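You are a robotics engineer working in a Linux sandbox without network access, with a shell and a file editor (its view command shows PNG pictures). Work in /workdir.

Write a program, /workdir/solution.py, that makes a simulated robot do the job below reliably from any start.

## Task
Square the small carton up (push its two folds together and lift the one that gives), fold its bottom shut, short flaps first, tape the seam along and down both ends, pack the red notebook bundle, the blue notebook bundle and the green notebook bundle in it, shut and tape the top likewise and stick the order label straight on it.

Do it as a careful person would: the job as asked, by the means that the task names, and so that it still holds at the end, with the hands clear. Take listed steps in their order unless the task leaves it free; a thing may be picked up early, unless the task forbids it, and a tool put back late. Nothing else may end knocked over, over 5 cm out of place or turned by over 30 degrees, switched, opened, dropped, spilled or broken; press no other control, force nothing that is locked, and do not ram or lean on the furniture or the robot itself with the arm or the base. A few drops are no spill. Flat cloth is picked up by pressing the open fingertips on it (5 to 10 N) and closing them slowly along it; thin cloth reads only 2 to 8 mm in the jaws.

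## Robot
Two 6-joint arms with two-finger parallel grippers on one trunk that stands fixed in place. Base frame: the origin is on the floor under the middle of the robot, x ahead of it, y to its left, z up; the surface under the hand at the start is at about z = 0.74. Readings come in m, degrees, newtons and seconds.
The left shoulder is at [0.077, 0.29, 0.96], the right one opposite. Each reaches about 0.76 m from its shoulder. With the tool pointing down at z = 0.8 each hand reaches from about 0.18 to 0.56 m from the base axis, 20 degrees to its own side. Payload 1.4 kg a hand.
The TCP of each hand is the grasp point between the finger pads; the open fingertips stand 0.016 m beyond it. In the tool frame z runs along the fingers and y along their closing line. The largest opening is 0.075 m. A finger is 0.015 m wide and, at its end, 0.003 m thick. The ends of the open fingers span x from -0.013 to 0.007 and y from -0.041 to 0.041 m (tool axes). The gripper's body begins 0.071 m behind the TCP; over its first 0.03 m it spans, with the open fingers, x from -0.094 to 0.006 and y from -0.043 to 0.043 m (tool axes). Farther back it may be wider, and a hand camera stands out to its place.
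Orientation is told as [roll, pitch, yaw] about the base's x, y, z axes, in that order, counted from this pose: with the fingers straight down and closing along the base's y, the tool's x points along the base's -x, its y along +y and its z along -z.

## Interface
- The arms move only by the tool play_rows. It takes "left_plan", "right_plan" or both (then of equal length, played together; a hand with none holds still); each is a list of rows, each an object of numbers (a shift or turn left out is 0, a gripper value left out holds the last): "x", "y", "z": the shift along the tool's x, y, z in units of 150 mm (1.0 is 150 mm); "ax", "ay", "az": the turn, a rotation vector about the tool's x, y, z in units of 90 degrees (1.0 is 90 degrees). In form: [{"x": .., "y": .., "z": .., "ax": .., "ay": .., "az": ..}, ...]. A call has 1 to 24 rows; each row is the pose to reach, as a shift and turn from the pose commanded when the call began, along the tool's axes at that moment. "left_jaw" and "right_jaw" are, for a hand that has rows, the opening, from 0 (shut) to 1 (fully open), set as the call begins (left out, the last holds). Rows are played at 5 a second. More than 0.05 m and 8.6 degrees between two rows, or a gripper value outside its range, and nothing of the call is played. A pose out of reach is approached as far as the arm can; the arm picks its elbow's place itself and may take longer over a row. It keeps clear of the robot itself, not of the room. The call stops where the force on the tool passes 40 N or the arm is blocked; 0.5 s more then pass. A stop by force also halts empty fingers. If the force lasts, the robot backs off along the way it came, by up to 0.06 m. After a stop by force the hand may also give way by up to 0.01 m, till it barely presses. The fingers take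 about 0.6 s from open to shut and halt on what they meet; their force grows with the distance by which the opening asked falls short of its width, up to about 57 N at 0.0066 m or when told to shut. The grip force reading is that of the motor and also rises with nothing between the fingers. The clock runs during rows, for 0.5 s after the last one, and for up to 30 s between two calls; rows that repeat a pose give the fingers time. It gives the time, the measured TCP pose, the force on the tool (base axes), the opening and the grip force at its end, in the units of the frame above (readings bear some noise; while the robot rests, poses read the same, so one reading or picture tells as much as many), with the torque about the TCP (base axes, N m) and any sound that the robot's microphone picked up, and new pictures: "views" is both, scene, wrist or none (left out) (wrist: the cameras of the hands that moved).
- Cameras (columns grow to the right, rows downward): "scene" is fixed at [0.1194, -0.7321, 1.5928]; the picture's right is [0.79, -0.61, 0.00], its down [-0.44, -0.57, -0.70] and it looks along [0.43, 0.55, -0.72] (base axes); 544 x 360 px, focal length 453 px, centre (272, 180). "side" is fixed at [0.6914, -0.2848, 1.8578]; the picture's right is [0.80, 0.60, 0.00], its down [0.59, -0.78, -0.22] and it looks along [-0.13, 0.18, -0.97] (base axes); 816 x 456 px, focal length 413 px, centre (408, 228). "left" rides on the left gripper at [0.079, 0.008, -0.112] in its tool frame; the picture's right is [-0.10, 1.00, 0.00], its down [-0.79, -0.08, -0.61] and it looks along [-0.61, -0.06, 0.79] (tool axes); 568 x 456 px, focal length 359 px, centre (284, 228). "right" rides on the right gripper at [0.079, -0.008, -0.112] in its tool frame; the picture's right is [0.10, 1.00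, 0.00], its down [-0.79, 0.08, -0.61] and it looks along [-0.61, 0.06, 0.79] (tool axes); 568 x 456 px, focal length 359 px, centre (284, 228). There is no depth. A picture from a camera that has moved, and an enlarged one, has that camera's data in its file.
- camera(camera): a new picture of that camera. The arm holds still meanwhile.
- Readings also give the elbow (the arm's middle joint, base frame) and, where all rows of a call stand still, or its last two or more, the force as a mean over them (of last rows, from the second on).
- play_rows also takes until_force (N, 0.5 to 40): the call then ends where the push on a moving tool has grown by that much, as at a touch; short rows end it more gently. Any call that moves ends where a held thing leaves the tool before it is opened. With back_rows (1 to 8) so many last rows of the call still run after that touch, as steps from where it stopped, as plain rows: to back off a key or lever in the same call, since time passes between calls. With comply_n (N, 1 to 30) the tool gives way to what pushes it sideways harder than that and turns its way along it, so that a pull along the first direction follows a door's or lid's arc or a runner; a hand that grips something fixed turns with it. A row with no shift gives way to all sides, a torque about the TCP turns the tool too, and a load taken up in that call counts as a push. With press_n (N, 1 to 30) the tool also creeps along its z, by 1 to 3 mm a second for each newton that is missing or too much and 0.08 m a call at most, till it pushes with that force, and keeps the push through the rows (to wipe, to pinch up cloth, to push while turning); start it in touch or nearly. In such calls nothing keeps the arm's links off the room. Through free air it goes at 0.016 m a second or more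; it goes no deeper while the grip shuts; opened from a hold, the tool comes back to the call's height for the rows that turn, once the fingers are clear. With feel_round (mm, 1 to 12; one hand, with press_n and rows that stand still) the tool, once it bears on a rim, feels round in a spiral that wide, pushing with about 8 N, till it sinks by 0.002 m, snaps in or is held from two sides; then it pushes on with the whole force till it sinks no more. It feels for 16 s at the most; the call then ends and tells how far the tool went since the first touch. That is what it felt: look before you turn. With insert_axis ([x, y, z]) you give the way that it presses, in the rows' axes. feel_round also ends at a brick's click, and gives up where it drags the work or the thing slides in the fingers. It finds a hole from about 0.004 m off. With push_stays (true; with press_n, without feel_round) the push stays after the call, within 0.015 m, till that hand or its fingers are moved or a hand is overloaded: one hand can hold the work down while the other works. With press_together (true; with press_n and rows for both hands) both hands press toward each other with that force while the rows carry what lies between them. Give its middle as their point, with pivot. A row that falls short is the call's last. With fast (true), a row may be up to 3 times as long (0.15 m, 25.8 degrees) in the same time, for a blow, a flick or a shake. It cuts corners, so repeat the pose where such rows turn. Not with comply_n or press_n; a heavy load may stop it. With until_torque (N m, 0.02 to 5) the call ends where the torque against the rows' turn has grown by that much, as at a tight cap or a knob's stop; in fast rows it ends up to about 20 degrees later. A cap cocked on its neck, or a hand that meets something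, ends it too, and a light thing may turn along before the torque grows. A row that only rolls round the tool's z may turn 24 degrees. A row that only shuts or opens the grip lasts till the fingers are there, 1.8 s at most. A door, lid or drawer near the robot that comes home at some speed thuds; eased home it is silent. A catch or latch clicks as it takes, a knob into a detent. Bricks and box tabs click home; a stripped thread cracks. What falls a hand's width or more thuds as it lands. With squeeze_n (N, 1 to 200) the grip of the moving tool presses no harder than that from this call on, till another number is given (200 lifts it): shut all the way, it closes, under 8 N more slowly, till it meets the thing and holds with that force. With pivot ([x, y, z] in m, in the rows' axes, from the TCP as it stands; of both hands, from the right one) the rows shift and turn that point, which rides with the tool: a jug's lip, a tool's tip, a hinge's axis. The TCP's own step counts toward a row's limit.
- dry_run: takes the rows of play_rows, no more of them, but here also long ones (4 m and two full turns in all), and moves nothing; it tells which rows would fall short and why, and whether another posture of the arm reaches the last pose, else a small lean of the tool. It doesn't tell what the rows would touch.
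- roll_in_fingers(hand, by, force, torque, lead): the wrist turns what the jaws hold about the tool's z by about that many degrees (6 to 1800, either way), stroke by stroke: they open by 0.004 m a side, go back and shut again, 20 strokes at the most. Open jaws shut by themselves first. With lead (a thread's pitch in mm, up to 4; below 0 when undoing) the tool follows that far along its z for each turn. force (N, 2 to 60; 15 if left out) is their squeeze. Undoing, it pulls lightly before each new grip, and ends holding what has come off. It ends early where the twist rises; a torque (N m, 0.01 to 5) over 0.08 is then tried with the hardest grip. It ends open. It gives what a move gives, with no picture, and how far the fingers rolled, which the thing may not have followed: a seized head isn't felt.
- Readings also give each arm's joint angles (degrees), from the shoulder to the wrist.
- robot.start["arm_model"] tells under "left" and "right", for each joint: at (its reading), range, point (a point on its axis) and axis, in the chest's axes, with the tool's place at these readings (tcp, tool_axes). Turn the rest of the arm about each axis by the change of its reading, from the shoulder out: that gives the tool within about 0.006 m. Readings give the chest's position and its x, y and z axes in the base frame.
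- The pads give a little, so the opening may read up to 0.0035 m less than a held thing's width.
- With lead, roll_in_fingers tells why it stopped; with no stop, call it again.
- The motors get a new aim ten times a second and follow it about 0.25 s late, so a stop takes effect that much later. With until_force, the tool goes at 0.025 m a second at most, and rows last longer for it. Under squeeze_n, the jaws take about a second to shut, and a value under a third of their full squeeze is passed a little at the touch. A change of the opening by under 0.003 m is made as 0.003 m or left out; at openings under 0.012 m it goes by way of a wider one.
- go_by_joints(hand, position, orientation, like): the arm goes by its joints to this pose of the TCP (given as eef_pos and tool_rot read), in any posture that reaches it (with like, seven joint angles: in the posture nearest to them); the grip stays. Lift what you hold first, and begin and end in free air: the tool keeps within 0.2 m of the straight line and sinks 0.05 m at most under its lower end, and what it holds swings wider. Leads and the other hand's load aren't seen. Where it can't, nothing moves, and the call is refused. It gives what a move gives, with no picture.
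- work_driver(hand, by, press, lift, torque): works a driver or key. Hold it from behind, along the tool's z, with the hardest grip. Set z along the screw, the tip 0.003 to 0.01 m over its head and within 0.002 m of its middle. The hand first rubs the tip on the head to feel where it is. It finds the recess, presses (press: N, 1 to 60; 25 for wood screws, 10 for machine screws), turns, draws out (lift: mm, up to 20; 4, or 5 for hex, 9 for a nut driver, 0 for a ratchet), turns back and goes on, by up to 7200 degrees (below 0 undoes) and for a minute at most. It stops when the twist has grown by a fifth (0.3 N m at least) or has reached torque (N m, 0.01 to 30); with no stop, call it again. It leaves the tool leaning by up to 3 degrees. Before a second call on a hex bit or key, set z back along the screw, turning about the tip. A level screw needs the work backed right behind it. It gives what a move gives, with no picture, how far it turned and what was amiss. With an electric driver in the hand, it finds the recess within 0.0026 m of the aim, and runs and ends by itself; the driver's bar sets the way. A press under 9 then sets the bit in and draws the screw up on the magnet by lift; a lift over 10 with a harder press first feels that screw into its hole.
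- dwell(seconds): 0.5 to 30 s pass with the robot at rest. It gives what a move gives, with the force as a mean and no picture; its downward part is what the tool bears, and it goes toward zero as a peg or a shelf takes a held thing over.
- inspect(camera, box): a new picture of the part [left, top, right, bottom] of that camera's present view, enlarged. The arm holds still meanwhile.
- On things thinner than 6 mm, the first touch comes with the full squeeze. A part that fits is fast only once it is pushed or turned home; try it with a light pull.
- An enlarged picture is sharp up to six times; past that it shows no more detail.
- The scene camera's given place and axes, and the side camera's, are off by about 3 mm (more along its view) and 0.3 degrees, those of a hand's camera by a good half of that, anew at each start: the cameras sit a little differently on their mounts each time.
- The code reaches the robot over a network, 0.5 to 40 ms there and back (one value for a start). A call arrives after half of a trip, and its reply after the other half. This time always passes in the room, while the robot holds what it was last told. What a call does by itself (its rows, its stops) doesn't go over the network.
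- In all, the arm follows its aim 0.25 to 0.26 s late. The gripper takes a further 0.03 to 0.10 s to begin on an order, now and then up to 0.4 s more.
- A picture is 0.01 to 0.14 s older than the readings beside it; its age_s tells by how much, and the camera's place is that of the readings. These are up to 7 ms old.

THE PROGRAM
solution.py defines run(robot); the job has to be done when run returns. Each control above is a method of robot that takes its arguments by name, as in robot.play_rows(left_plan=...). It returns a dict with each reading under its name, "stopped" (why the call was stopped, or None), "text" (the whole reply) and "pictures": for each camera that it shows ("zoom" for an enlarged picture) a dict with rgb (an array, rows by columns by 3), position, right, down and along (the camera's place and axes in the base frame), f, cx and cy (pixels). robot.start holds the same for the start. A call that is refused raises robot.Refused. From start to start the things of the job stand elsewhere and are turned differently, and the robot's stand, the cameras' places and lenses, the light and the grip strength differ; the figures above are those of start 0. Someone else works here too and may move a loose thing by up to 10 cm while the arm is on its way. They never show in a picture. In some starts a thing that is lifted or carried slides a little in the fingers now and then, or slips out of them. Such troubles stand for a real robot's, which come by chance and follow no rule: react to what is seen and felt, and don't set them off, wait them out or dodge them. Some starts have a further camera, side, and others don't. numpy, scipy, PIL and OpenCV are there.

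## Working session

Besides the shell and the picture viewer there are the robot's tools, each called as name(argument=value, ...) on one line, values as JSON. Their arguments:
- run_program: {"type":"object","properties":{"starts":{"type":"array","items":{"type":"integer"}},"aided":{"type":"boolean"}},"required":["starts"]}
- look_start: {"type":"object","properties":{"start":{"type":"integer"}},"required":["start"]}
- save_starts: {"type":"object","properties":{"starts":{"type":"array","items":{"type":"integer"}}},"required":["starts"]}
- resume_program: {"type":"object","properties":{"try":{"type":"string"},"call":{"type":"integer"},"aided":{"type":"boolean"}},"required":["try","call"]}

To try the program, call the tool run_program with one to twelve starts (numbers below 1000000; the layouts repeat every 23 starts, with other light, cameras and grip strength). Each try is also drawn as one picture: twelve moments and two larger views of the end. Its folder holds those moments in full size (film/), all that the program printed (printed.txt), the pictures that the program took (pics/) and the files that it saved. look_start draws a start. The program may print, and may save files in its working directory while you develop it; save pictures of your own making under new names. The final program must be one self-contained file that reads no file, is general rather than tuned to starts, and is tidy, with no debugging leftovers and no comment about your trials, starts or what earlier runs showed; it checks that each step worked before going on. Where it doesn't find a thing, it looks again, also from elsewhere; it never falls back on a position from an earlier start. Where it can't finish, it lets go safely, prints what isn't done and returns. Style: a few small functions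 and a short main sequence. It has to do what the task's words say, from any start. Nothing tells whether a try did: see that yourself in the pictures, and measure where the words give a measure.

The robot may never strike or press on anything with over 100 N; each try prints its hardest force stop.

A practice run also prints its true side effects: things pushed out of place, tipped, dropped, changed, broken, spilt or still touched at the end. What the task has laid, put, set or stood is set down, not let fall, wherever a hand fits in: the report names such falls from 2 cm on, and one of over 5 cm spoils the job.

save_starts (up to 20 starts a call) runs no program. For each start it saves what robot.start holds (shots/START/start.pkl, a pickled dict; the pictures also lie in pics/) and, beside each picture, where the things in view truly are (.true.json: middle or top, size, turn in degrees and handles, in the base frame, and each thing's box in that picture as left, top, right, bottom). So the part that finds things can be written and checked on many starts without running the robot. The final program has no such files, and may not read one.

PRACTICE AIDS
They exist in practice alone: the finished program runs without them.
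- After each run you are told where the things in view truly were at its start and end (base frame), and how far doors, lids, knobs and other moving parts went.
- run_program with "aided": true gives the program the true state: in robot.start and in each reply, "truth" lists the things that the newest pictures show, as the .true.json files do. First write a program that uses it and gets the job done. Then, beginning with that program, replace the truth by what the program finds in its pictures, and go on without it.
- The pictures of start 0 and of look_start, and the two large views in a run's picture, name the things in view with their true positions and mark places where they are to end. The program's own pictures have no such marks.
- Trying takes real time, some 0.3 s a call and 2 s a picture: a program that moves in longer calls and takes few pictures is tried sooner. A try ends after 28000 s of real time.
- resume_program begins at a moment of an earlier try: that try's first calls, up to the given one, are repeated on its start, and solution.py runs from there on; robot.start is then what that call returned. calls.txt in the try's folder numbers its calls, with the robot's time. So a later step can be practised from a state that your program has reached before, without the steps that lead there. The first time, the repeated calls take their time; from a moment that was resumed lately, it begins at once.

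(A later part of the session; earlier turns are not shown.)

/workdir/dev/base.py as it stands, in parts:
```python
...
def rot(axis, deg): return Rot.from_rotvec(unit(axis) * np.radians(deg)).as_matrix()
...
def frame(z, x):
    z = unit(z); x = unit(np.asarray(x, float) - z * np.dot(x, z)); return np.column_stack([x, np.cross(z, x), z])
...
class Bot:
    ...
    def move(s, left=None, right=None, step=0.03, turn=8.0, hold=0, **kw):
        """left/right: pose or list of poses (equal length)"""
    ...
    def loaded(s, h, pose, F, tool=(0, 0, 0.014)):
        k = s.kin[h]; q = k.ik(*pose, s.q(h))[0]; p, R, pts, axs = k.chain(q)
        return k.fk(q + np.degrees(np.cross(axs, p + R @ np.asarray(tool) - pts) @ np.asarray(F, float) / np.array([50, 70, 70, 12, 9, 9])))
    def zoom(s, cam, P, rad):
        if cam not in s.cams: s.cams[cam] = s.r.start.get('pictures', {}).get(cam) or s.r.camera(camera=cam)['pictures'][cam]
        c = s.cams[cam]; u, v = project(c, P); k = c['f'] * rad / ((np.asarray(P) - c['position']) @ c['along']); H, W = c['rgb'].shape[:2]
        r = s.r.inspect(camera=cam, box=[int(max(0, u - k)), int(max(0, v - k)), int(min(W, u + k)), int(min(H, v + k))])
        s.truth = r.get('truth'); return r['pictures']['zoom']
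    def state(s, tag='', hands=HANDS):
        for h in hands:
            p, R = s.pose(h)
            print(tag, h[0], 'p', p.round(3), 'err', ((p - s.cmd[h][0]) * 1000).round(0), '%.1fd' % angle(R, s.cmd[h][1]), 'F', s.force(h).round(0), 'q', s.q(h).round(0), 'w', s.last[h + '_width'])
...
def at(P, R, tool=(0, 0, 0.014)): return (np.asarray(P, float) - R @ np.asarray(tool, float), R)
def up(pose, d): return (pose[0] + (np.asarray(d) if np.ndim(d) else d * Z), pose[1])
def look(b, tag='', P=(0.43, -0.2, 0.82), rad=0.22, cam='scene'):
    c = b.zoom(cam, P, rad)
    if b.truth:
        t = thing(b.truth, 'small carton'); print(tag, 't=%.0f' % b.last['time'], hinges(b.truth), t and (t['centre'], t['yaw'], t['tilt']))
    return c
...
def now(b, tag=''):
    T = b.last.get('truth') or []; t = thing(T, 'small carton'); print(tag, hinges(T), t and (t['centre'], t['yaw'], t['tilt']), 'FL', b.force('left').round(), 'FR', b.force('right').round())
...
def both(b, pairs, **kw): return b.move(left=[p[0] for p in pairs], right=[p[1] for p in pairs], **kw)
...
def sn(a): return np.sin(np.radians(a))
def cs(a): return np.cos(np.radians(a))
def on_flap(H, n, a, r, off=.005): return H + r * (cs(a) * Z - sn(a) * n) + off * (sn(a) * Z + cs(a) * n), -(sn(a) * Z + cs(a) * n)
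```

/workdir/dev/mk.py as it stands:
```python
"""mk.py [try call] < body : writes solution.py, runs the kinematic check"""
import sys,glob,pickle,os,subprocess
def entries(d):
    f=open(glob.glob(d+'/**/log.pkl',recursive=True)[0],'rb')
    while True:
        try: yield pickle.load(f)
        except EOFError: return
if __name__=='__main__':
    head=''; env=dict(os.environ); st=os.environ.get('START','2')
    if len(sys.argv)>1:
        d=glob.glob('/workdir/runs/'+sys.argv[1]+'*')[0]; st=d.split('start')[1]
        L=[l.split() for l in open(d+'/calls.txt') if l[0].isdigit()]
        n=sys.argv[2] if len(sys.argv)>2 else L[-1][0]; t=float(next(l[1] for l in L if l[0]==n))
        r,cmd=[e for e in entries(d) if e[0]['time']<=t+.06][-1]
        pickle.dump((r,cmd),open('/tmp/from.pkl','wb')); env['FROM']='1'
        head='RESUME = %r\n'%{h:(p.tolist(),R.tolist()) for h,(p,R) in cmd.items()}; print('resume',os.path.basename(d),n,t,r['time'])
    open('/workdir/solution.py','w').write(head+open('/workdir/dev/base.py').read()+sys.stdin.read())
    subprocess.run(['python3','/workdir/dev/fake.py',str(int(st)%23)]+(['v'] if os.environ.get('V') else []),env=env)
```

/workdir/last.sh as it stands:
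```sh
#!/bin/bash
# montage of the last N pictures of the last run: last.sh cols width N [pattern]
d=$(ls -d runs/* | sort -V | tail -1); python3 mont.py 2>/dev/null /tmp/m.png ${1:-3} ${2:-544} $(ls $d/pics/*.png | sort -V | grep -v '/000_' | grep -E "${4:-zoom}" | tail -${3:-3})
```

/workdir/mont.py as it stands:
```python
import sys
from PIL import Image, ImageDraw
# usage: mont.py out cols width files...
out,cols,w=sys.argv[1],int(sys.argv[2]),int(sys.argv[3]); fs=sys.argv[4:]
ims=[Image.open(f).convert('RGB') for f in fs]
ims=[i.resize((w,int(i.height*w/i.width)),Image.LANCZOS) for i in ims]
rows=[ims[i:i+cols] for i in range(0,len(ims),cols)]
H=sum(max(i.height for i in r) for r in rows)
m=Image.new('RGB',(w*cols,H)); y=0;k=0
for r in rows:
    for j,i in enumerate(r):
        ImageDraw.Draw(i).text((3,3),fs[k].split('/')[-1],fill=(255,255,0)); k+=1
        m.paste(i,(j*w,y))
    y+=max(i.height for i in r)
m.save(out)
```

View /tmp/m.png

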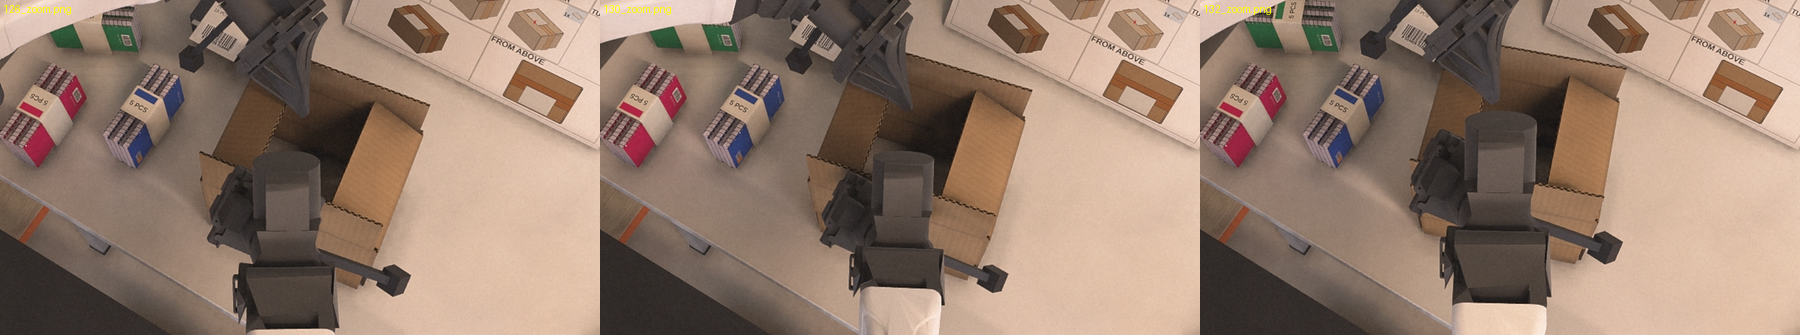

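```bash
cd /workdir && cat > /tmp/e.py <<'E'
def run(robot):
    b = Bot(robot); c = np.array([.389, -.114, .932]); P = (.4, -.12, .93); u = Y; w = X
    def st(p, jaw, r, a, z, F, t=55):
        out = []
        for h, s in (('left', 1), ('right', -1)):
            Q = rot(u, p); R = Q @ frame(-Z * cs(t) - s * u * sn(t), s * u)
            out.append(b.loaded(h, at(c + (.078 - a) * w + s * (.107 - r) * u + z * Z + Q @ w * jaw / 2, R), -F * Z))
        return out
    both(b, [st(-25, .075, .045, .03, .085, 0, 45), st(-25, .075, .04, .02, .05, 0)], step=.02); now(b)
    both(b, [st(-25, .075, .045, .02, -.005, 4)], step=.01); now(b, 'down'); b.state(); b.zoom('side', P, .2); b.zoom('scene', P, .2)
    both(b, [st(-35, .075, .045, .008, -.005, 4)], step=.01); now(b)
    for p, jaw, r in ((-40, .05, .04), (-50, .03, .035), (-60, .012, .028), (-72, .004, .025)):
        both(b, [st(p, jaw, r, .008, -.003, 4)], step=.005, turn=4, left_jaw=jaw / .075, right_jaw=jaw / .075); now(b, p)
    b.state(); b.zoom('side', P, .2); b.zoom('scene', P, .2)
    both(b, [st(-60, .02, .02, .012, 0, 0), st(-60, .02, -.03, .012, .005, 0)], step=.01, left_jaw=.27, right_jaw=.27); now(b); look(b, P=P, cam='side', rad=.2); b.zoom('scene', P, .2)
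E
cat /tmp/e.py | python3 dev/mk.py 035
```

```text
fake ok
resume 035_start2 93 156.6 156.6
```

resume_program(try="035_start2", call=93, aided=true)

```text
start 2: the program ran to its end; ended at 171 s after 16 calls; force stops 0; side effects: order carton left bottom is still touched; order carton back bottom is still touched; picture: runs/037_start2/film.png
truly, at the start (base frame, m): small carton middle [0.435, -0.145, 0.742], turned -90.0 degrees; notebook bundle middle [0.307, 0.012, 0.786], turned 97.0 degrees; small carton inside top [0.385, -0.145, 0.823], turned -90.0 degrees; notebook bundle middle [0.405, 0.132, 0.786], turned -90.0 degrees; notebook bundle middle [0.492, 0.283, 0.786], turned 27.0 degrees; order label middle [0.59, 0.1, 0.815], turned -90.0 degrees; small carton left bottom flap middle [0.343, -0.115, 0.748], turned to 0.0 degrees (shut 90.0, open 0.0); small carton front bottom flap middle [0.339, -0.145, 0.742], turned to 0.0 degrees (shut 90.0, open 0.0); small carton left wall middle [0.435, -0.115, 0.748], turned to 2.0 degrees (shut 90.0, open 0.0); small carton back bottom flap middle [0.339, -0.305, 0.751], turned to 0.0 degrees (shut 90.0, open 0.0); small carton left top flap middle [0.527, -0.115, 0.748], turned to 0.0 degrees (shut 90.0, open 0.0); small carton right bottom flap middle [0.343, -0.335, 0.745], turned to -0.0 degrees (shut 90.0, open 0.0); small carton back wall middle [0.435, -0.305, 0.751], turned to 178.0 degrees (shut 90.0, open 0.0); small carton front top flap middle [0.531, -0.145, 0.742], turned to 0.0 degrees (shut 90.0, open 0.0); label feeder middle [0.616, 0.1, 0.777], turned -90.0 degrees; small carton right wall middle [0.435, -0.335, 0.745], turned to 2.0 degrees (shut 90.0,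 open 0.0)
truly, at the end (base frame, m): small carton middle [0.32, -0.091, 0.876], turned -77.0 degrees; notebook bundle middle [0.333, 0.257, 0.786], turned 92.0 degrees; small carton inside top [0.399, -0.072, 0.926], turned -77.0 degrees; notebook bundle middle [0.405, 0.132, 0.786], turned -90.0 degrees; notebook bundle middle [0.492, 0.283, 0.786], turned 27.0 degrees; order label middle [0.59, 0.1, 0.815], turned -90.0 degrees; small carton left bottom flap middle [0.382, -0.006, 0.932], turned to 84.4 degrees (shut 90.0, open 0.0); small carton back bottom flap middle [0.454, -0.066, 0.963], turned to 41.4 degrees (shut 90.0, open 0.0); small carton left wall middle [0.376, 0.033, 0.876], turned to 87.6 degrees (shut 90.0, open 0.0); small carton right wall middle [0.425, -0.185, 0.877], turned to 87.6 degrees (shut 90.0, open 0.0); small carton back wall middle [0.481, -0.06, 0.877], turned to 92.4 degrees (shut 90.0, open 0.0); small carton right bottom flap middle [0.417, -0.144, 0.93], turned to 88.6 degrees (shut 90.0, open 0.0); small carton right top flap middle [0.426, -0.185, 0.785], turned to 1.0 degrees (shut 90.0, open 0.0); small carton front bottom flap middle [0.318, -0.09, 0.972], turned to -1.3 degrees (shut 90.0, open 0.0); small carton left top flap middle [0.377, 0.033, 0.783], turned to 0.4 degrees (shut 90.0, open 0.0); small carton back top flap middle [0.483, -0.061, 0.781], turned to -0.8 degrees (shut 90.0, open 0.0)
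truly, parts that move: small carton left bottom flap turns from 90 (shut) to 0 (open) degrees: 0 at the start, 0 to 113.2 on the way, 84.4 at the end; small carton front bottom flap turns from 90 (shut) to 0 (open) degrees: 0 at the start, -1.4 to 0 on the way, -1.3 at the end; small carton left wall turns from 90 (shut) to 0 (open) degrees: 2 at the start, 2 to 88.3 on the way, 87.6 at the end; small carton back bottom flap turns from 90 (shut) to 0 (open) degrees: 0 at the start, -1.4 to 60.1 on the way, 41.4 at the end; small carton left top flap turns from 90 (shut) to 0 (open) degrees: 0 at the start, 0 to 0.4 on the way, 0.4 at the end; small carton right bottom flap turns from 90 (shut) to 0 (open) degrees: -0 at the start, -0 to 114.1 on the way, 88.6 at the end; small carton back wall turns from 90 (shut) to 0 (open) degrees: 178 at the start, 91.7 to 178 on the way, 92.4 at the end; small carton front top flap turns from 90 (shut) to 0 (open) degrees: 0 at the start, -0.6 to 0 on the way, -0.6 at the end
 kbf=-1 ktf=1 kw=91 fbf=-1 ftf=0 lbf=51 lw=88 rbf=56 rtf=0 rw=88 ([0.308, -0.111, 0.876], -91.0, 90) FL [ 5. -2.  1.] FR [0. 1. 4.]
down kbf=-1 ktf=1 kw=91 fbf=-1 ftf=0 lbf=99 lw=88 rbf=105 rtf=0 rw=88 ([0.308, -0.111, 0.876], -91.0, 90) FL [0. 1. 6.] FR [-4. -0.  3.]
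 l p [ 0.475 -0.039  0.95 ] err [  9. -10.  34.] 5.8d F [0. 1. 6.] q [ 32.  25.  98.   7.  56. -54.] w 0.0745
 r p [ 0.475 -0.192  0.948] err [ 7.  2. 20.] 3.8d F [-4. -0.  3.] q [  0.  15. 107.  34.  36. -89.] w 0.0745
 kbf=0 ktf=6 kw=91 fbf=-1 lbf=113 ltf=0 lw=88 rbf=114 rtf=0 rw=88 ([0.316, -0.111, 0.876], -91.0, 90) FL [ 4. -2.  4.] FR [ 0. -2.  4.]
-40 kbf=14 ktf=0 kw=91 fbf=-1 lbf=105 ltf=0 lw=88 rbf=105 rtf=0 rw=88 ([0.31, -0.114, 0.876], -90.0, 90) FL [ 6. -4.  4.] FR [2. 2. 4.]
-50 kbf=33 ktf=-2 kw=91 fbf=-1 lbf=96 ltf=0 lw=88 rbf=97 rtf=0 rw=88 ([0.306, -0.113, 0.876], -90.0, 90) FL [ 6. -6.  2.] FR [6. 2. 4.]
-60 kbf=51 ktf=-1 kw=92 fbf=-1 lbf=89 ltf=0 lw=88 rbf=93 rtf=0 rw=88 ([0.298, -0.113, 0.876], -89.0, 90) FL [ 2. -3.  5.] FR [2. 5. 6.]
-72 kbf=60 ktf=-1 kw=92 fbf=-1 lbf=89 ltf=0 lw=87 rbf=99 rtf=0 rw=87 ([0.323, -0.113, 0.868], -89.0, 77) FL [ 2. -2. 12.] FR [ 2.  8. 18.]
 l p [ 0.456 -0.028  0.962] err [ 15. -17.  71.] 12.7d F [ 2. -2. 12.] q [ 38.  23. 135. -61.  71. -79.] w 0.0043
 r p [ 0.459 -0.195  0.959] err [16. 14. 52.] 11.2d F [ 2.  8. 18.] q [ -2.  10. 150. -54.  31. -92.] w 0.0038
 kbf=41 ktf=0 kw=92 fbf=-1 lbf=84 ltf=0 lw=87 rbf=88 rtf=1 rw=87 ([0.32, -0.091, 0.876], -77.0, 89) FL [ 2. -3. -0.] FR [-5.  5. -1.]
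 t=171 kbf=41 ktf=0 kw=92 fbf=-1 lbf=84 ltf=0 lw=87 rbf=88 rtf=1 rw=87 ([0.32, -0.091, 0.876], -77.0, 89)
```

```bash
cd /workdir && ./last.sh 2 700 6
```

```text
(no output)
```

View /tmp/m.png

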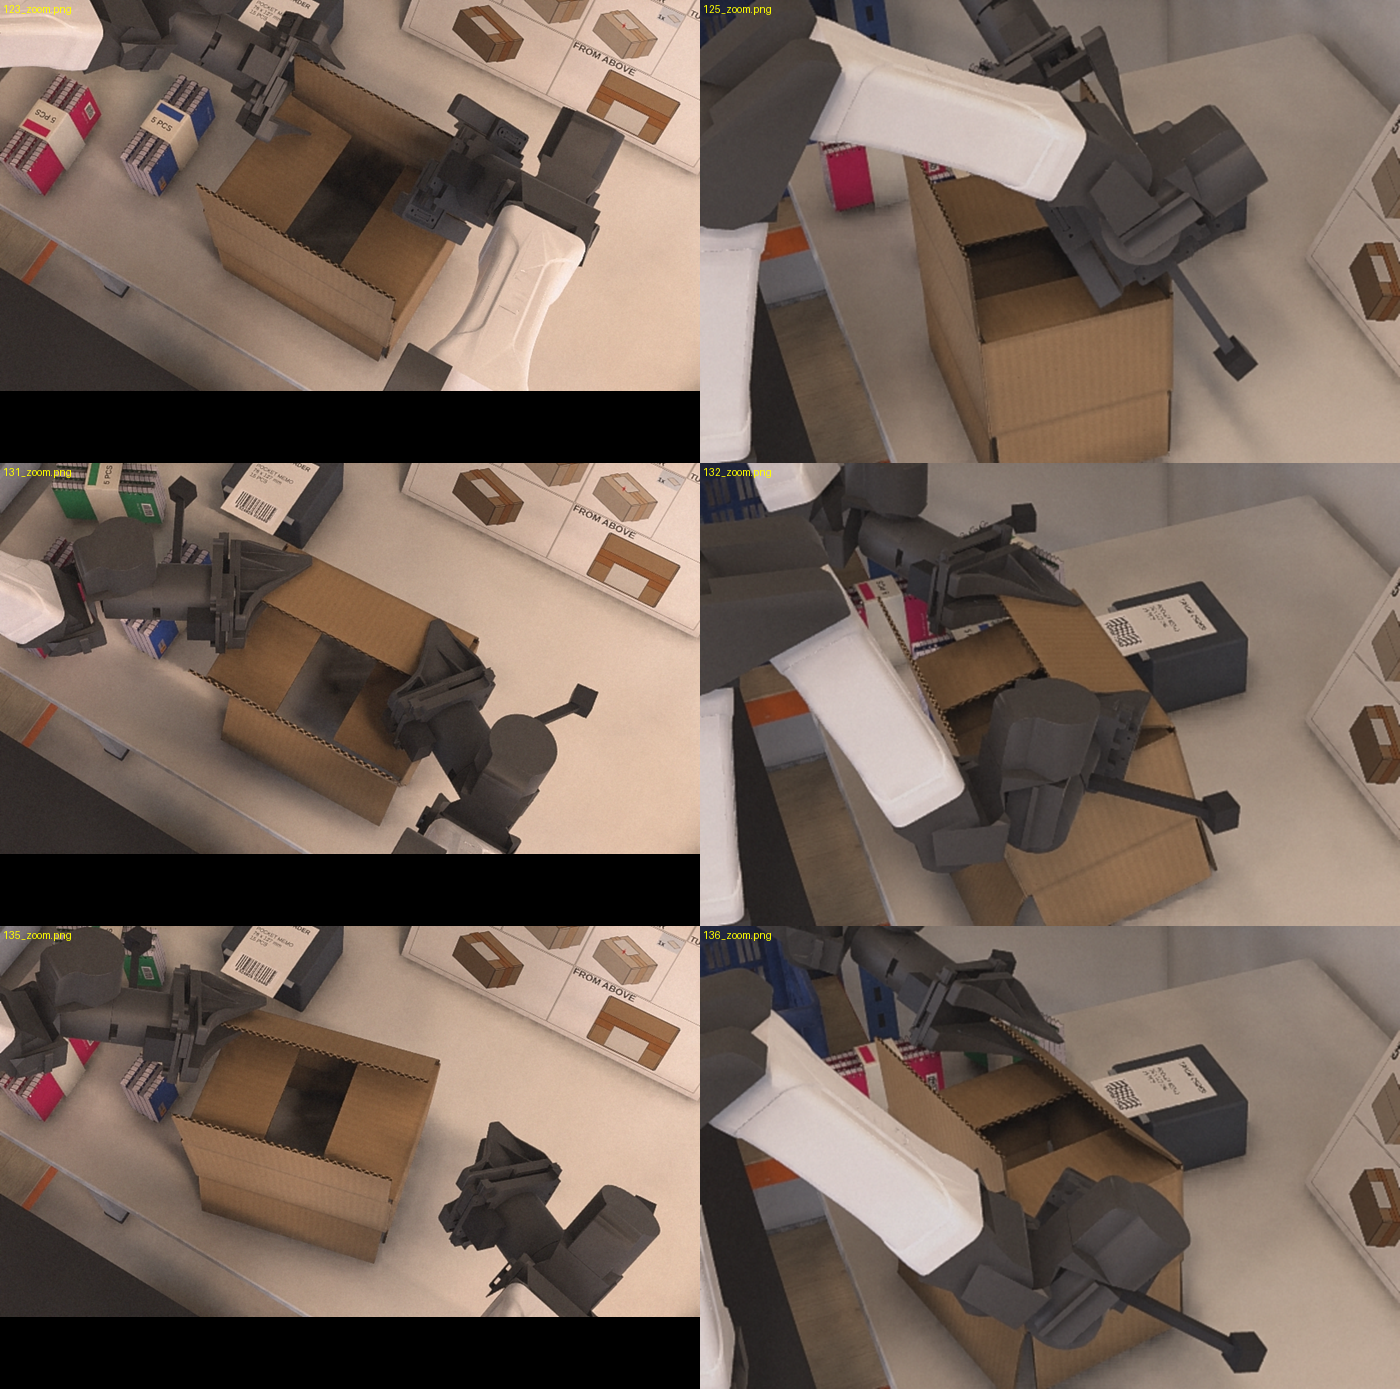

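```bash
cd /workdir
cat > /tmp/e.py <<'E'
def run(robot):
    b = Bot(robot); c = np.array([.389, -.114, .932]); P = (.4, -.12, .93); u = Y; w = X
    def ori(s, p, t): return rot(u, p) @ frame(-Z * cs(t) - s * u * sn(t), s * u)
    def st(p, jaw, r, a, z, F, tl=55, tr=55):
        return [b.loaded(h, at(c + (.078 - a) * w + s * (.107 - r) * u + z * Z + rot(u, p) @ w * jaw / 2, ori(s, p, t)), -F * Z) for h, s, t in (('left', 1, tl), ('right', -1, tr))]
    both(b, [st(-25, .075, .045, .03, .085, 0, 45, 45), st(-25, .075, .04, .02, .05, 0)], step=.02)
    both(b, [st(-25, .075, .045, .02, -.003, 4), st(-35, .075, .045, .014, 0, 4)], step=.01); now(b, 'down')
    for p, jaw, r, t in ((-40, .05, .04, 57), (-50, .03, .035, 62), (-55, .012, .025, 72)):
        both(b, [st(p, jaw, r, .008, 0, 3, t)], step=.005, turn=4, left_jaw=jaw / .075, right_jaw=jaw / .075); now(b, p)
    b.move(left=st(-55, .004, .025, .008, .003, 4, 72)[0], right=st(-50, .03, .035, .012, 0, 2)[1], left_jaw=0, right_jaw=.4); now(b, 'pinch')
    b.move(right=st(-45, .03, -.04, .014, 0, 0)[1], step=.015); now(b, 'out'); b.zoom('side', P, .2)
    def fr(a, F, p=-35, t=25): q, d = on_flap(c - .08 * w - .03 * u, -w, a, .062); return b.loaded('right', at(q, ori(-1, p, t)), F * d)
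    b.move(right=[up(fr(-25, 0), -.12 * u), fr(-25, 0)], right_jaw=0)
    for a in (20, 50, 90):
        b.move(right=[fr(a - 20, 4), fr(a - 10, 4), fr(a, 4 if a < 90 else 10)], step=.01); now(b, a)
    b.zoom('side', P, .2); b.state()
    b.move(left=st(-50, .03, .025, .012, 0, 2, 72)[0], left_jaw=.4); b.move(left=st(-45, .03, -.04, .014, 0, 0, 72)[0], step=.015); now(b, 'out')
    def bk(a, F, jaw=.075, r=.06): q, d = on_flap(c + .08 * w + .07 * u, w, a, r); return b.loaded('left', at(q - w * jaw / 2, ori(1, 0, 53)), F * d)
    b.move(left=[up(bk(0, 0), .07 * u + .03 * Z), up(bk(0, 0), .005)], left_jaw=1); now(b); b.zoom('side', P, .2)
    b.move(left=[bk(a, 4) for a in (20, 35, 50, 65)], step=.01); now(b)
    b.move(left=[bk(78, 4, .045), bk(90, 14, .045)], step=.01, left_jaw=.6); now(b)
    b.move(right=up(fr(90, 0), (0, -.12, .06))); now(b); b.state(); b.zoom('side', P, .2)
E
cat /tmp/e.py | python3 dev/mk.py 035
```

```text
fake ok
resume 035_start2 93 156.6 156.6
```

resume_program(try="035_start2", call=93, aided=true)

```text
start 2: the program ran to its end; ended at 190 s after 22 calls; force stops 0; side effects: order carton back bottom is still touched; picture: runs/038_start2/film.png
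truly, at the start (base frame, m): small carton middle [0.435, -0.145, 0.742], turned -90.0 degrees; notebook bundle middle [0.307, 0.012, 0.786], turned 97.0 degrees; small carton inside top [0.385, -0.145, 0.823], turned -90.0 degrees; notebook bundle middle [0.405, 0.132, 0.786], turned -90.0 degrees; notebook bundle middle [0.492, 0.283, 0.786], turned 27.0 degrees; order label middle [0.59, 0.1, 0.815], turned -90.0 degrees; small carton left bottom flap middle [0.343, -0.115, 0.748], turned to 0.0 degrees (shut 90.0, open 0.0); small carton front bottom flap middle [0.339, -0.145, 0.742], turned to 0.0 degrees (shut 90.0, open 0.0); small carton left wall middle [0.435, -0.115, 0.748], turned to 2.0 degrees (shut 90.0, open 0.0); small carton back bottom flap middle [0.339, -0.305, 0.751], turned to 0.0 degrees (shut 90.0, open 0.0); small carton left top flap middle [0.527, -0.115, 0.748], turned to 0.0 degrees (shut 90.0, open 0.0); small carton right bottom flap middle [0.343, -0.335, 0.745], turned to -0.0 degrees (shut 90.0, open 0.0); small carton back wall middle [0.435, -0.305, 0.751], turned to 178.0 degrees (shut 90.0, open 0.0); small carton front top flap middle [0.531, -0.145, 0.742], turned to 0.0 degrees (shut 90.0, open 0.0); label feeder middle [0.616, 0.1, 0.777], turned -90.0 degrees; small carton right wall middle [0.435, -0.335, 0.745], turned to 2.0 degrees (shut 90.0, open 0.0)
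truly, at the end (base frame, m): small carton middle [0.314, -0.101, 0.876], turned -63.0 degrees; notebook bundle middle [0.333, 0.257, 0.786], turned 92.0 degrees; small carton inside top [0.387, -0.064, 0.926], turned -63.0 degrees; notebook bundle middle [0.405, 0.132, 0.786], turned -90.0 degrees; notebook bundle middle [0.492, 0.283, 0.786], turned 27.0 degrees; order label middle [0.59, 0.1, 0.815], turned -90.0 degrees; small carton back bottom flap middle [0.445, -0.043, 0.967], turned to 30.4 degrees (shut 90.0, open 0.0); small carton left bottom flap middle [0.355, -0.004, 0.935], turned to 80.9 degrees (shut 90.0, open 0.0); small carton back wall middle [0.463, -0.034, 0.876], turned to 92.4 degrees (shut 90.0, open 0.0); small carton right bottom flap middle [0.422, -0.13, 0.929], turned to 88.4 degrees (shut 90.0, open 0.0); small carton front bottom flap middle [0.314, -0.101, 0.973], turned to 0.3 degrees (shut 90.0, open 0.0); small carton left wall middle [0.339, 0.033, 0.876], turned to 87.6 degrees (shut 90.0, open 0.0); small carton right wall middle [0.439, -0.167, 0.876], turned to 87.6 degrees (shut 90.0, open 0.0); small carton back top flap middle [0.463, -0.034, 0.78], turned to -0.1 degrees (shut 90.0, open 0.0); small carton left top flap middle [0.339, 0.032, 0.784], turned to 0.4 degrees (shut 90.0, open 0.0); small carton front top flap middle [0.315, -0.101, 0.78], turned to 0.8 degrees (shut 90.0, open 0.0)
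truly, parts that move: small carton left bottom flap turns from 90 (shut) to 0 (open) degrees: 0 at the start, 0 to 109.6 on the way, 80.9 at the end; small carton front bottom flap turns from 90 (shut) to 0 (open) degrees: 0 at the start, -1.4 to 7 on the way, 0.3 at the end; small carton left wall turns from 90 (shut) to 0 (open) degrees: 2 at the start, 2 to 88.3 on the way, 87.6 at the end; small carton back bottom flap turns from 90 (shut) to 0 (open) degrees: 0 at the start, -1.4 to 53.4 on the way, 30.4 at the end; small carton left top flap turns from 90 (shut) to 0 (open) degrees: 0 at the start, 0 to 0.4 on the way, 0.4 at the end; small carton right bottom flap turns from 90 (shut) to 0 (open) degrees: -0 at the start, -0 to 111 on the way, 88.4 at the end; small carton back wall turns from 90 (shut) to 0 (open) degrees: 178 at the start, 91.7 to 178 on the way, 92.4 at the end; small carton front top flap turns from 90 (shut) to 0 (open) degrees: 0 at the start, -0.6 to 4.8 on the way, 0.8 at the end
down kbf=-1 ktf=3 kw=91 fbf=-1 ftf=0 lbf=109 lw=88 rbf=111 rtf=0 rw=88 ([0.311, -0.111, 0.876], -91.0, 90) FL [ 5. -1.  4.] FR [ 4. -2.  3.]
-40 kbf=12 ktf=1 kw=91 fbf=-1 ftf=1 lbf=98 lw=88 rbf=103 rtf=0 rw=88 ([0.309, -0.112, 0.876], -91.0, 90) FL [ 6. -4.  2.] FR [4. 0. 4.]
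-50 kbf=28 ktf=-1 kw=92 fbf=-1 ftf=4 lbf=86 lw=88 rbf=91 rtf=0 rw=88 ([0.302, -0.111, 0.876], -90.0, 90) FL [ 4. -4.  4.] FR [5. 2. 4.]
-55 kbf=45 ktf=-1 kw=92 fbf=-1 ftf=3 lbf=85 lw=87 rbf=91 rtf=0 rw=87 ([0.296, -0.113, 0.876], -89.0, 90) FL [-0. -4.  4.] FR [1. 4. 2.]
pinch kbf=52 ktf=-1 kw=91 fbf=-1 ftf=3 lbf=86 lw=88 rbf=95 rtf=0 rw=88 ([0.296, -0.112, 0.876], -90.0, 90) FL [ 1. -4.  5.] FR [-2.  0.  2.]
out kbf=52 ktf=0 kw=91 fbf=-1 ftf=2 lbf=85 lw=88 rbf=88 rtf=0 rw=88 ([0.297, -0.112, 0.876], -90.0, 90) FL [ 1. -2.  5.] FR [-5.  5. -0.]
20 kbf=53 ktf=2 kw=91 fbf=7 ftf=0 lbf=86 lw=88 rbf=88 rtf=0 rw=88 ([0.314, -0.111, 0.876], -86.0, 90) FL [ 2. -2.  4.] FR [-6.  0. -1.]
50 kbf=53 ktf=3 kw=91 fbf=6 ftf=0 lbf=86 lw=88 rbf=88 rtf=0 rw=88 ([0.328, -0.11, 0.876], -83.0, 90) FL [3. 0. 4.] FR [-6.  1.  1.]
90 kbf=53 ktf=0 kw=91 fbf=1 ftf=1 lbf=86 lw=88 rbf=88 rtf=0 rw=88 ([0.326, -0.107, 0.876], -84.0, 90) FL [2. 0. 5.] FR [0. 1. 2.]
 l p [ 0.469 -0.01   0.94 ] err [23.  1. 38.] 7.6d F [2. 0. 5.] q [ 28.  24. 128. -48.  47. -65.] w 0.0029
 r p [ 0.322 -0.168  0.9  ] err [1. 3. 4.] 0.6d F [0. 1. 2.] q [ 31. -14. 139.  26.  83. -64.] w 0.0
out kbf=27 ktf=0 kw=92 fbf=1 ftf=1 lbf=80 lw=87 rbf=88 rtf=0 rw=87 ([0.34, -0.095, 0.876], -69.0, 90) FL [ 1. -3. -2.] FR [-1.  0.  2.]
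 kbf=26 ktf=-1 kw=92 fbf=1 ftf=1 lbf=79 lw=87 rbf=88 rtf=0 rw=87 ([0.329, -0.097, 0.876], -67.0, 90) FL [-8.  4. -2.] FR [0. 1. 2.]
 kbf=27 ktf=-1 kw=92 fbf=1 ftf=1 lbf=80 lw=87 rbf=88 rtf=0 rw=87 ([0.316, -0.102, 0.876], -65.0, 90) FL [ 6. -0.  6.] FR [-1.  1.  2.]
 kbf=29 ktf=0 kw=92 fbf=1 ftf=0 lbf=80 lw=87 rbf=88 rtf=0 rw=87 ([0.314, -0.101, 0.876], -63.0, 90) FL [ 3.  2. 18.] FR [-1.  0.  2.]
 kbf=30 ktf=0 kw=92 fbf=0 ftf=0 lbf=80 ltf=0 lw=87 rbf=88 rw=87 ([0.314, -0.101, 0.876], -63.0, 90) FL [ 2.  1. 18.] FR [-2.  3. -4.]
 l p [ 0.42  -0.027  0.959] err [ 64. -36.  91.] 22.8d F [ 2.  1. 18.] q [ 34.  19.  99.  19.  55. -41.] w 0.0455
 r p [ 0.363 -0.268  1.003] err [-1.  1. -5.] 0.7d F [-2.  3. -4.] q [  1. -24. 127.  42.  66. -89.] w 0.0
```

```bash
cd /workdir && ./last.sh 2 560 4
```

```text
(no output)
```

View /tmp/m.png

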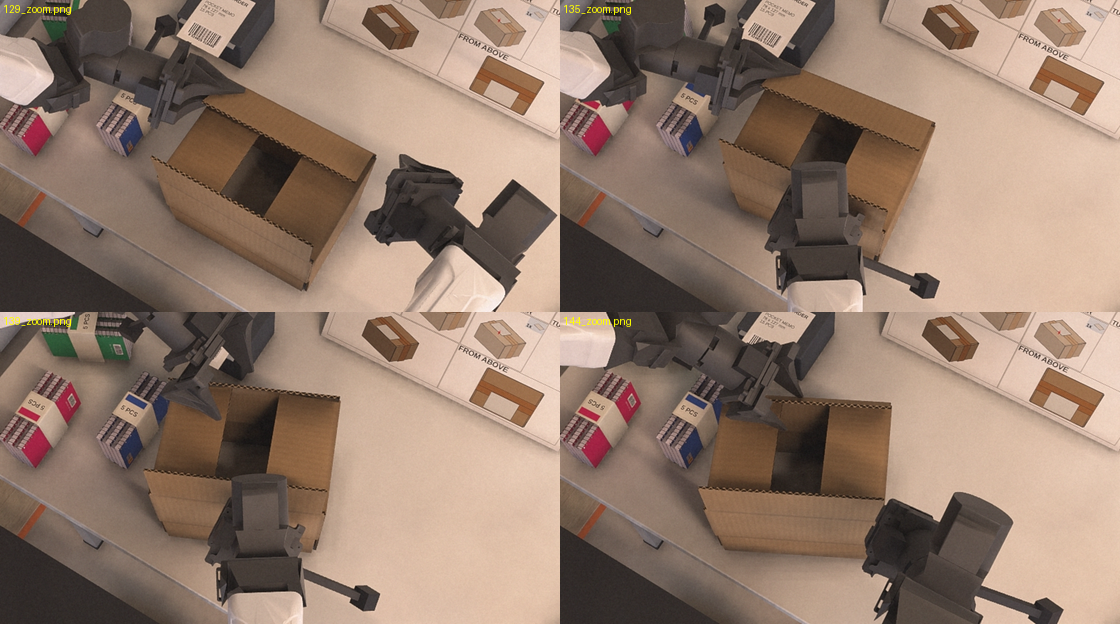

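```bash
cd /workdir && tail -23 runs/038_start2/calls.txt | tr '\n' ';'; cp /tmp/e.py dev/long.py; cat > /tmp/e.py <<'E'
def run(robot):
    b = Bot(robot); c = np.array([.38, -.114, .932]); P = (.4, -.12, .93); u = Y; w = X
    def ori(s, p, t): return rot(u, p) @ frame(-Z * cs(t) - s * u * sn(t), s * u)
    def st(p, jaw, r, a, z, F, tl=55, tr=55):
        return [b.loaded(h, at(c + (.078 - a) * w + s * (.107 - r) * u + z * Z + rot(u, p) @ w * jaw / 2, ori(s, p, t)), -F * Z) for h, s, t in (('left', 1, tl), ('right', -1, tr))]
    L0 = b.cmd['left']
    def fr(x, z, H, D, y=.02):
        q = c + x * w + y * u + z * Z; return b.loaded('left', L0, -H * w, L0[1].T @ (c + y * u - L0[0])), b.loaded('right', at(q, ori(-1, -35, 25)), H * w - D * Z)
    b.move(right=[fr(-.11, .065, 0, 0, -.15)[1], fr(-.11, .065, 0, 0)[1]], right_jaw=0)
    for k in ((-.07, .067, 2, 0), (-.035, .065, 3, 2), (-.005, .048, 2.5, 3), (-.008, .025, 1, 4), (-.02, 0, 0, 10)):
        both(b, [fr(*k)], step=.01); now(b, k)
    b.zoom('side', P, .2); b.state()
    b.move(left=st(-50, .03, .025, .012, 0, 2, 72)[0], left_jaw=.4); b.move(left=st(-45, .03, -.04, .014, 0, 0, 72)[0], step=.015); now(b, 'out')
    def bk(a, F, jaw=.075, r=.06): q, d = on_flap(c + .08 * w + .075 * u, w, a, r); return b.loaded('left', at(q - w * jaw / 2, ori(1, 0, 56)), F * d)
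    b.move(left=[up(bk(0, 0), .07 * u + .03 * Z), up(bk(0, 0), .005)], left_jaw=1); now(b); b.zoom('side', P, .2)
    b.move(left=[bk(a, 4, r=.07) for a in (20, 35, 50, 65)], step=.01); now(b)
    b.move(left=[bk(78, 4, .045), bk(90, 14, .045)], step=.01, left_jaw=.6); now(b)
    b.move(right=[fr(-.03, .04, 0, 0)[1], fr(-.03, .06, 0, 0, -.15)[1]]); now(b); b.state(); b.zoom('side', P, .2)
E
cat /tmp/e.py | python3 dev/mk.py 038 101
```

```text
93 156.6 s inspect;94 158.7 s play_rows;95 161.6 s play_rows;96 162.5 s play_rows;97 163.7 s play_rows;98 165.0 s play_rows;99 166.2 s play_rows;100 167.8 s play_rows;101 167.8 s camera;102 167.8 s inspect;103 170.6 s play_rows;104 172.8 s play_rows;105 174.5 s play_rows;106 177.2 s play_rows;107 177.3 s inspect;108 178.5 s play_rows;109 180.1 s play_rows;110 182.6 s play_rows;111 182.6 s inspect;112 185.6 s play_rows;113 188.3 s play_rows;114 190.1 s play_rows;115 190.1 s inspect;fake ok
resume 038_start2 101 167.8 167.8
```

resume_program(try="038_start2", call=101, aided=true)

```text
start 2: the program ran to its end; ended at 192 s after 15 calls; force stops 0; side effects: order carton back bottom is still touched; order carton front bottom is still touched; picture: runs/039_start2/film.png
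truly, at the start (base frame, m): small carton middle [0.435, -0.145, 0.742], turned -90.0 degrees; notebook bundle middle [0.307, 0.012, 0.786], turned 97.0 degrees; small carton inside top [0.385, -0.145, 0.823], turned -90.0 degrees; notebook bundle middle [0.405, 0.132, 0.786], turned -90.0 degrees; notebook bundle middle [0.492, 0.283, 0.786], turned 27.0 degrees; order label middle [0.59, 0.1, 0.815], turned -90.0 degrees; small carton left bottom flap middle [0.343, -0.115, 0.748], turned to 0.0 degrees (shut 90.0, open 0.0); small carton front bottom flap middle [0.339, -0.145, 0.742], turned to 0.0 degrees (shut 90.0, open 0.0); small carton left wall middle [0.435, -0.115, 0.748], turned to 2.0 degrees (shut 90.0, open 0.0); small carton back bottom flap middle [0.339, -0.305, 0.751], turned to 0.0 degrees (shut 90.0, open 0.0); small carton left top flap middle [0.527, -0.115, 0.748], turned to 0.0 degrees (shut 90.0, open 0.0); small carton right bottom flap middle [0.343, -0.335, 0.745], turned to -0.0 degrees (shut 90.0, open 0.0); small carton back wall middle [0.435, -0.305, 0.751], turned to 178.0 degrees (shut 90.0, open 0.0); small carton front top flap middle [0.531, -0.145, 0.742], turned to 0.0 degrees (shut 90.0, open 0.0); label feeder middle [0.616, 0.1, 0.777], turned -90.0 degrees; small carton right wall middle [0.435, -0.335, 0.745], turned to 2.0 degrees (shut 90.0, open 0.0)
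truly, at the end (base frame, m): small carton middle [0.303, -0.115, 0.876], turned -87.0 degrees; notebook bundle middle [0.333, 0.257, 0.786], turned 92.0 degrees; small carton inside top [0.385, -0.111, 0.926], turned -87.0 degrees; notebook bundle middle [0.405, 0.132, 0.786], turned -90.0 degrees; notebook bundle middle [0.492, 0.283, 0.786], turned 27.0 degrees; order label middle [0.59, 0.1, 0.815], turned -90.0 degrees; small carton left bottom flap middle [0.381, -0.04, 0.928], turned to 90.0 degrees (shut 90.0, open 0.0); small carton left wall middle [0.379, 0.001, 0.876], turned to 89.7 degrees (shut 90.0, open 0.0); small carton front bottom flap middle [0.344, -0.113, 0.932], turned to 90.3 degrees (shut 90.0, open 0.0); small carton back bottom flap middle [0.426, -0.109, 0.932], turned to 90.3 degrees (shut 90.0, open 0.0); small carton right bottom flap middle [0.388, -0.182, 0.928], turned to 90.0 degrees (shut 90.0, open 0.0); small carton back wall middle [0.466, -0.107, 0.876], turned to 90.3 degrees (shut 90.0, open 0.0); small carton right wall middle [0.39, -0.223, 0.876], turned to 89.7 degrees (shut 90.0, open 0.0); small carton left top flap middle [0.38, 0.0, 0.784], turned to 0.4 degrees (shut 90.0, open 0.0); small carton front top flap middle [0.305, -0.114, 0.78], turned to 2.6 degrees (shut 90.0, open 0.0); small carton back top flap middle [0.467, -0.107, 0.78], turned to -0.7 degrees (shut 90.0, open 0.0)
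truly, parts that move: small carton left bottom flap turns from 90 (shut) to 0 (open) degrees: 0 at the start, 0 to 109.6 on the way, 90 at the end; small carton front bottom flap turns from 90 (shut) to 0 (open) degrees: 0 at the start, -1.4 to 90.3 on the way, 90.3 at the end; small carton left wall turns from 90 (shut) to 0 (open) degrees: 2 at the start, 2 to 89.7 on the way, 89.7 at the end; small carton back bottom flap turns from 90 (shut) to 0 (open) degrees: 0 at the start, -1.4 to 90.3 on the way, 90.3 at the end; small carton left top flap turns from 90 (shut) to 0 (open) degrees: 0 at the start, 0 to 0.4 on the way, 0.4 at the end; small carton right bottom flap turns from 90 (shut) to 0 (open) degrees: -0 at the start, -0 to 111 on the way, 90 at the end; small carton back wall turns from 90 (shut) to 0 (open) degrees: 178 at the start, 90.3 to 178 on the way, 90.3 at the end; small carton front top flap turns from 90 (shut) to 0 (open) degrees: 0 at the start, -0.6 to 4.8 on the way, 2.6 at the end
(-0.07, 0.067, 2, 0) kbf=52 ktf=0 kw=91 fbf=8 ftf=2 lbf=86 lw=88 rbf=88 rtf=0 rw=88 ([0.298, -0.111, 0.876], -89.0, 90) FL [ 2. -1.  5.] FR [-5. -2. -1.]
(-0.035, 0.065, 3, 2) kbf=53 ktf=2 kw=91 fbf=26 ftf=0 lbf=86 lw=88 rbf=88 rtf=0 rw=88 ([0.306, -0.113, 0.876], -88.0, 90) FL [4. 0. 4.] FR [-9. -1.  1.]
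(-0.005, 0.048, 2.5, 3) kbf=53 ktf=2 kw=90 fbf=57 ftf=0 lbf=88 lw=89 rbf=87 rtf=0 rw=89 ([0.306, -0.115, 0.876], -88.0, 90) FL [ 4. -1.  3.] FR [-9. -1.  2.]
(-0.008, 0.025, 1, 4) kbf=53 ktf=2 kw=90 fbf=72 ftf=0 lbf=88 lw=89 rbf=88 rtf=0 rw=89 ([0.306, -0.114, 0.876], -88.0, 90) FL [ 2. -2.  5.] FR [-5. -1.  4.]
(-0.02, 0, 0, 10) kbf=53 ktf=1 kw=90 fbf=90 ftf=0 lbf=90 lw=89 rbf=90 rtf=0 rw=89 ([0.305, -0.115, 0.876], -88.0, 90) FL [-2. -2.  5.] FR [ 1.  0. 12.]
 l p [ 0.457 -0.02   0.94 ] err [11. -9. 38.] 7.4d F [-2. -2.  5.] q [ 29.  24. 128. -48.  45. -66.] w 0.0029
 r p [ 0.355 -0.102  0.942] err [41. 23. 51.] 13.7d F [ 1.  0. 12.] q [ 41. -10. 134.  15.  92. -58.] w 0.0
out kbf=29 ktf=1 kw=90 fbf=90 ftf=0 lbf=90 lw=89 rbf=90 rtf=0 rw=89 ([0.306, -0.114, 0.876], -87.0, 90) FL [-0. -2. -2.] FR [ 2. -1. 11.]
 kbf=29 ktf=1 kw=90 fbf=90 ftf=0 lbf=90 lw=89 rbf=90 rtf=0 rw=89 ([0.306, -0.114, 0.876], -87.0, 90) FL [-5.  3. -2.] FR [ 1.  0. 10.]
 kbf=58 ktf=1 kw=90 fbf=90 ftf=0 lbf=90 lw=89 rbf=90 rtf=0 rw=89 ([0.306, -0.114, 0.876], -87.0, 90) FL [ 7. -3.  4.] FR [ 2. -0. 12.]
 kbf=90 ktf=0 kw=90 fbf=90 ftf=1 lbf=90 lw=89 rbf=90 rtf=0 rw=89 ([0.305, -0.114, 0.876], -87.0, 90) FL [-1. -0. 14.] FR [ 0. -0. 10.]
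 kbf=90 ktf=0 kw=90 fbf=90 ftf=2 lbf=90 lw=89 rbf=90 rtf=0 rw=89 ([0.303, -0.115, 0.876], -87.0, 90) FL [-0.  0. 15.] FR [-1.  2. -3.]
 l p [ 0.381 -0.028  0.942] err [ 34. -43.  75.] 18.1d F [-0.  0. 15.] q [ 34.  17. 106.  17.  48. -40.] w 0.0449
 r p [ 0.341 -0.269  0.996] err [-2.  1. -6.] 1.1d F [-1.  2. -3.] q [  0. -29. 131.  44.  66. -90.] w 0.0
```

```bash
cd /workdir && ./last.sh 3 520 3
```

```text
(no output)
```

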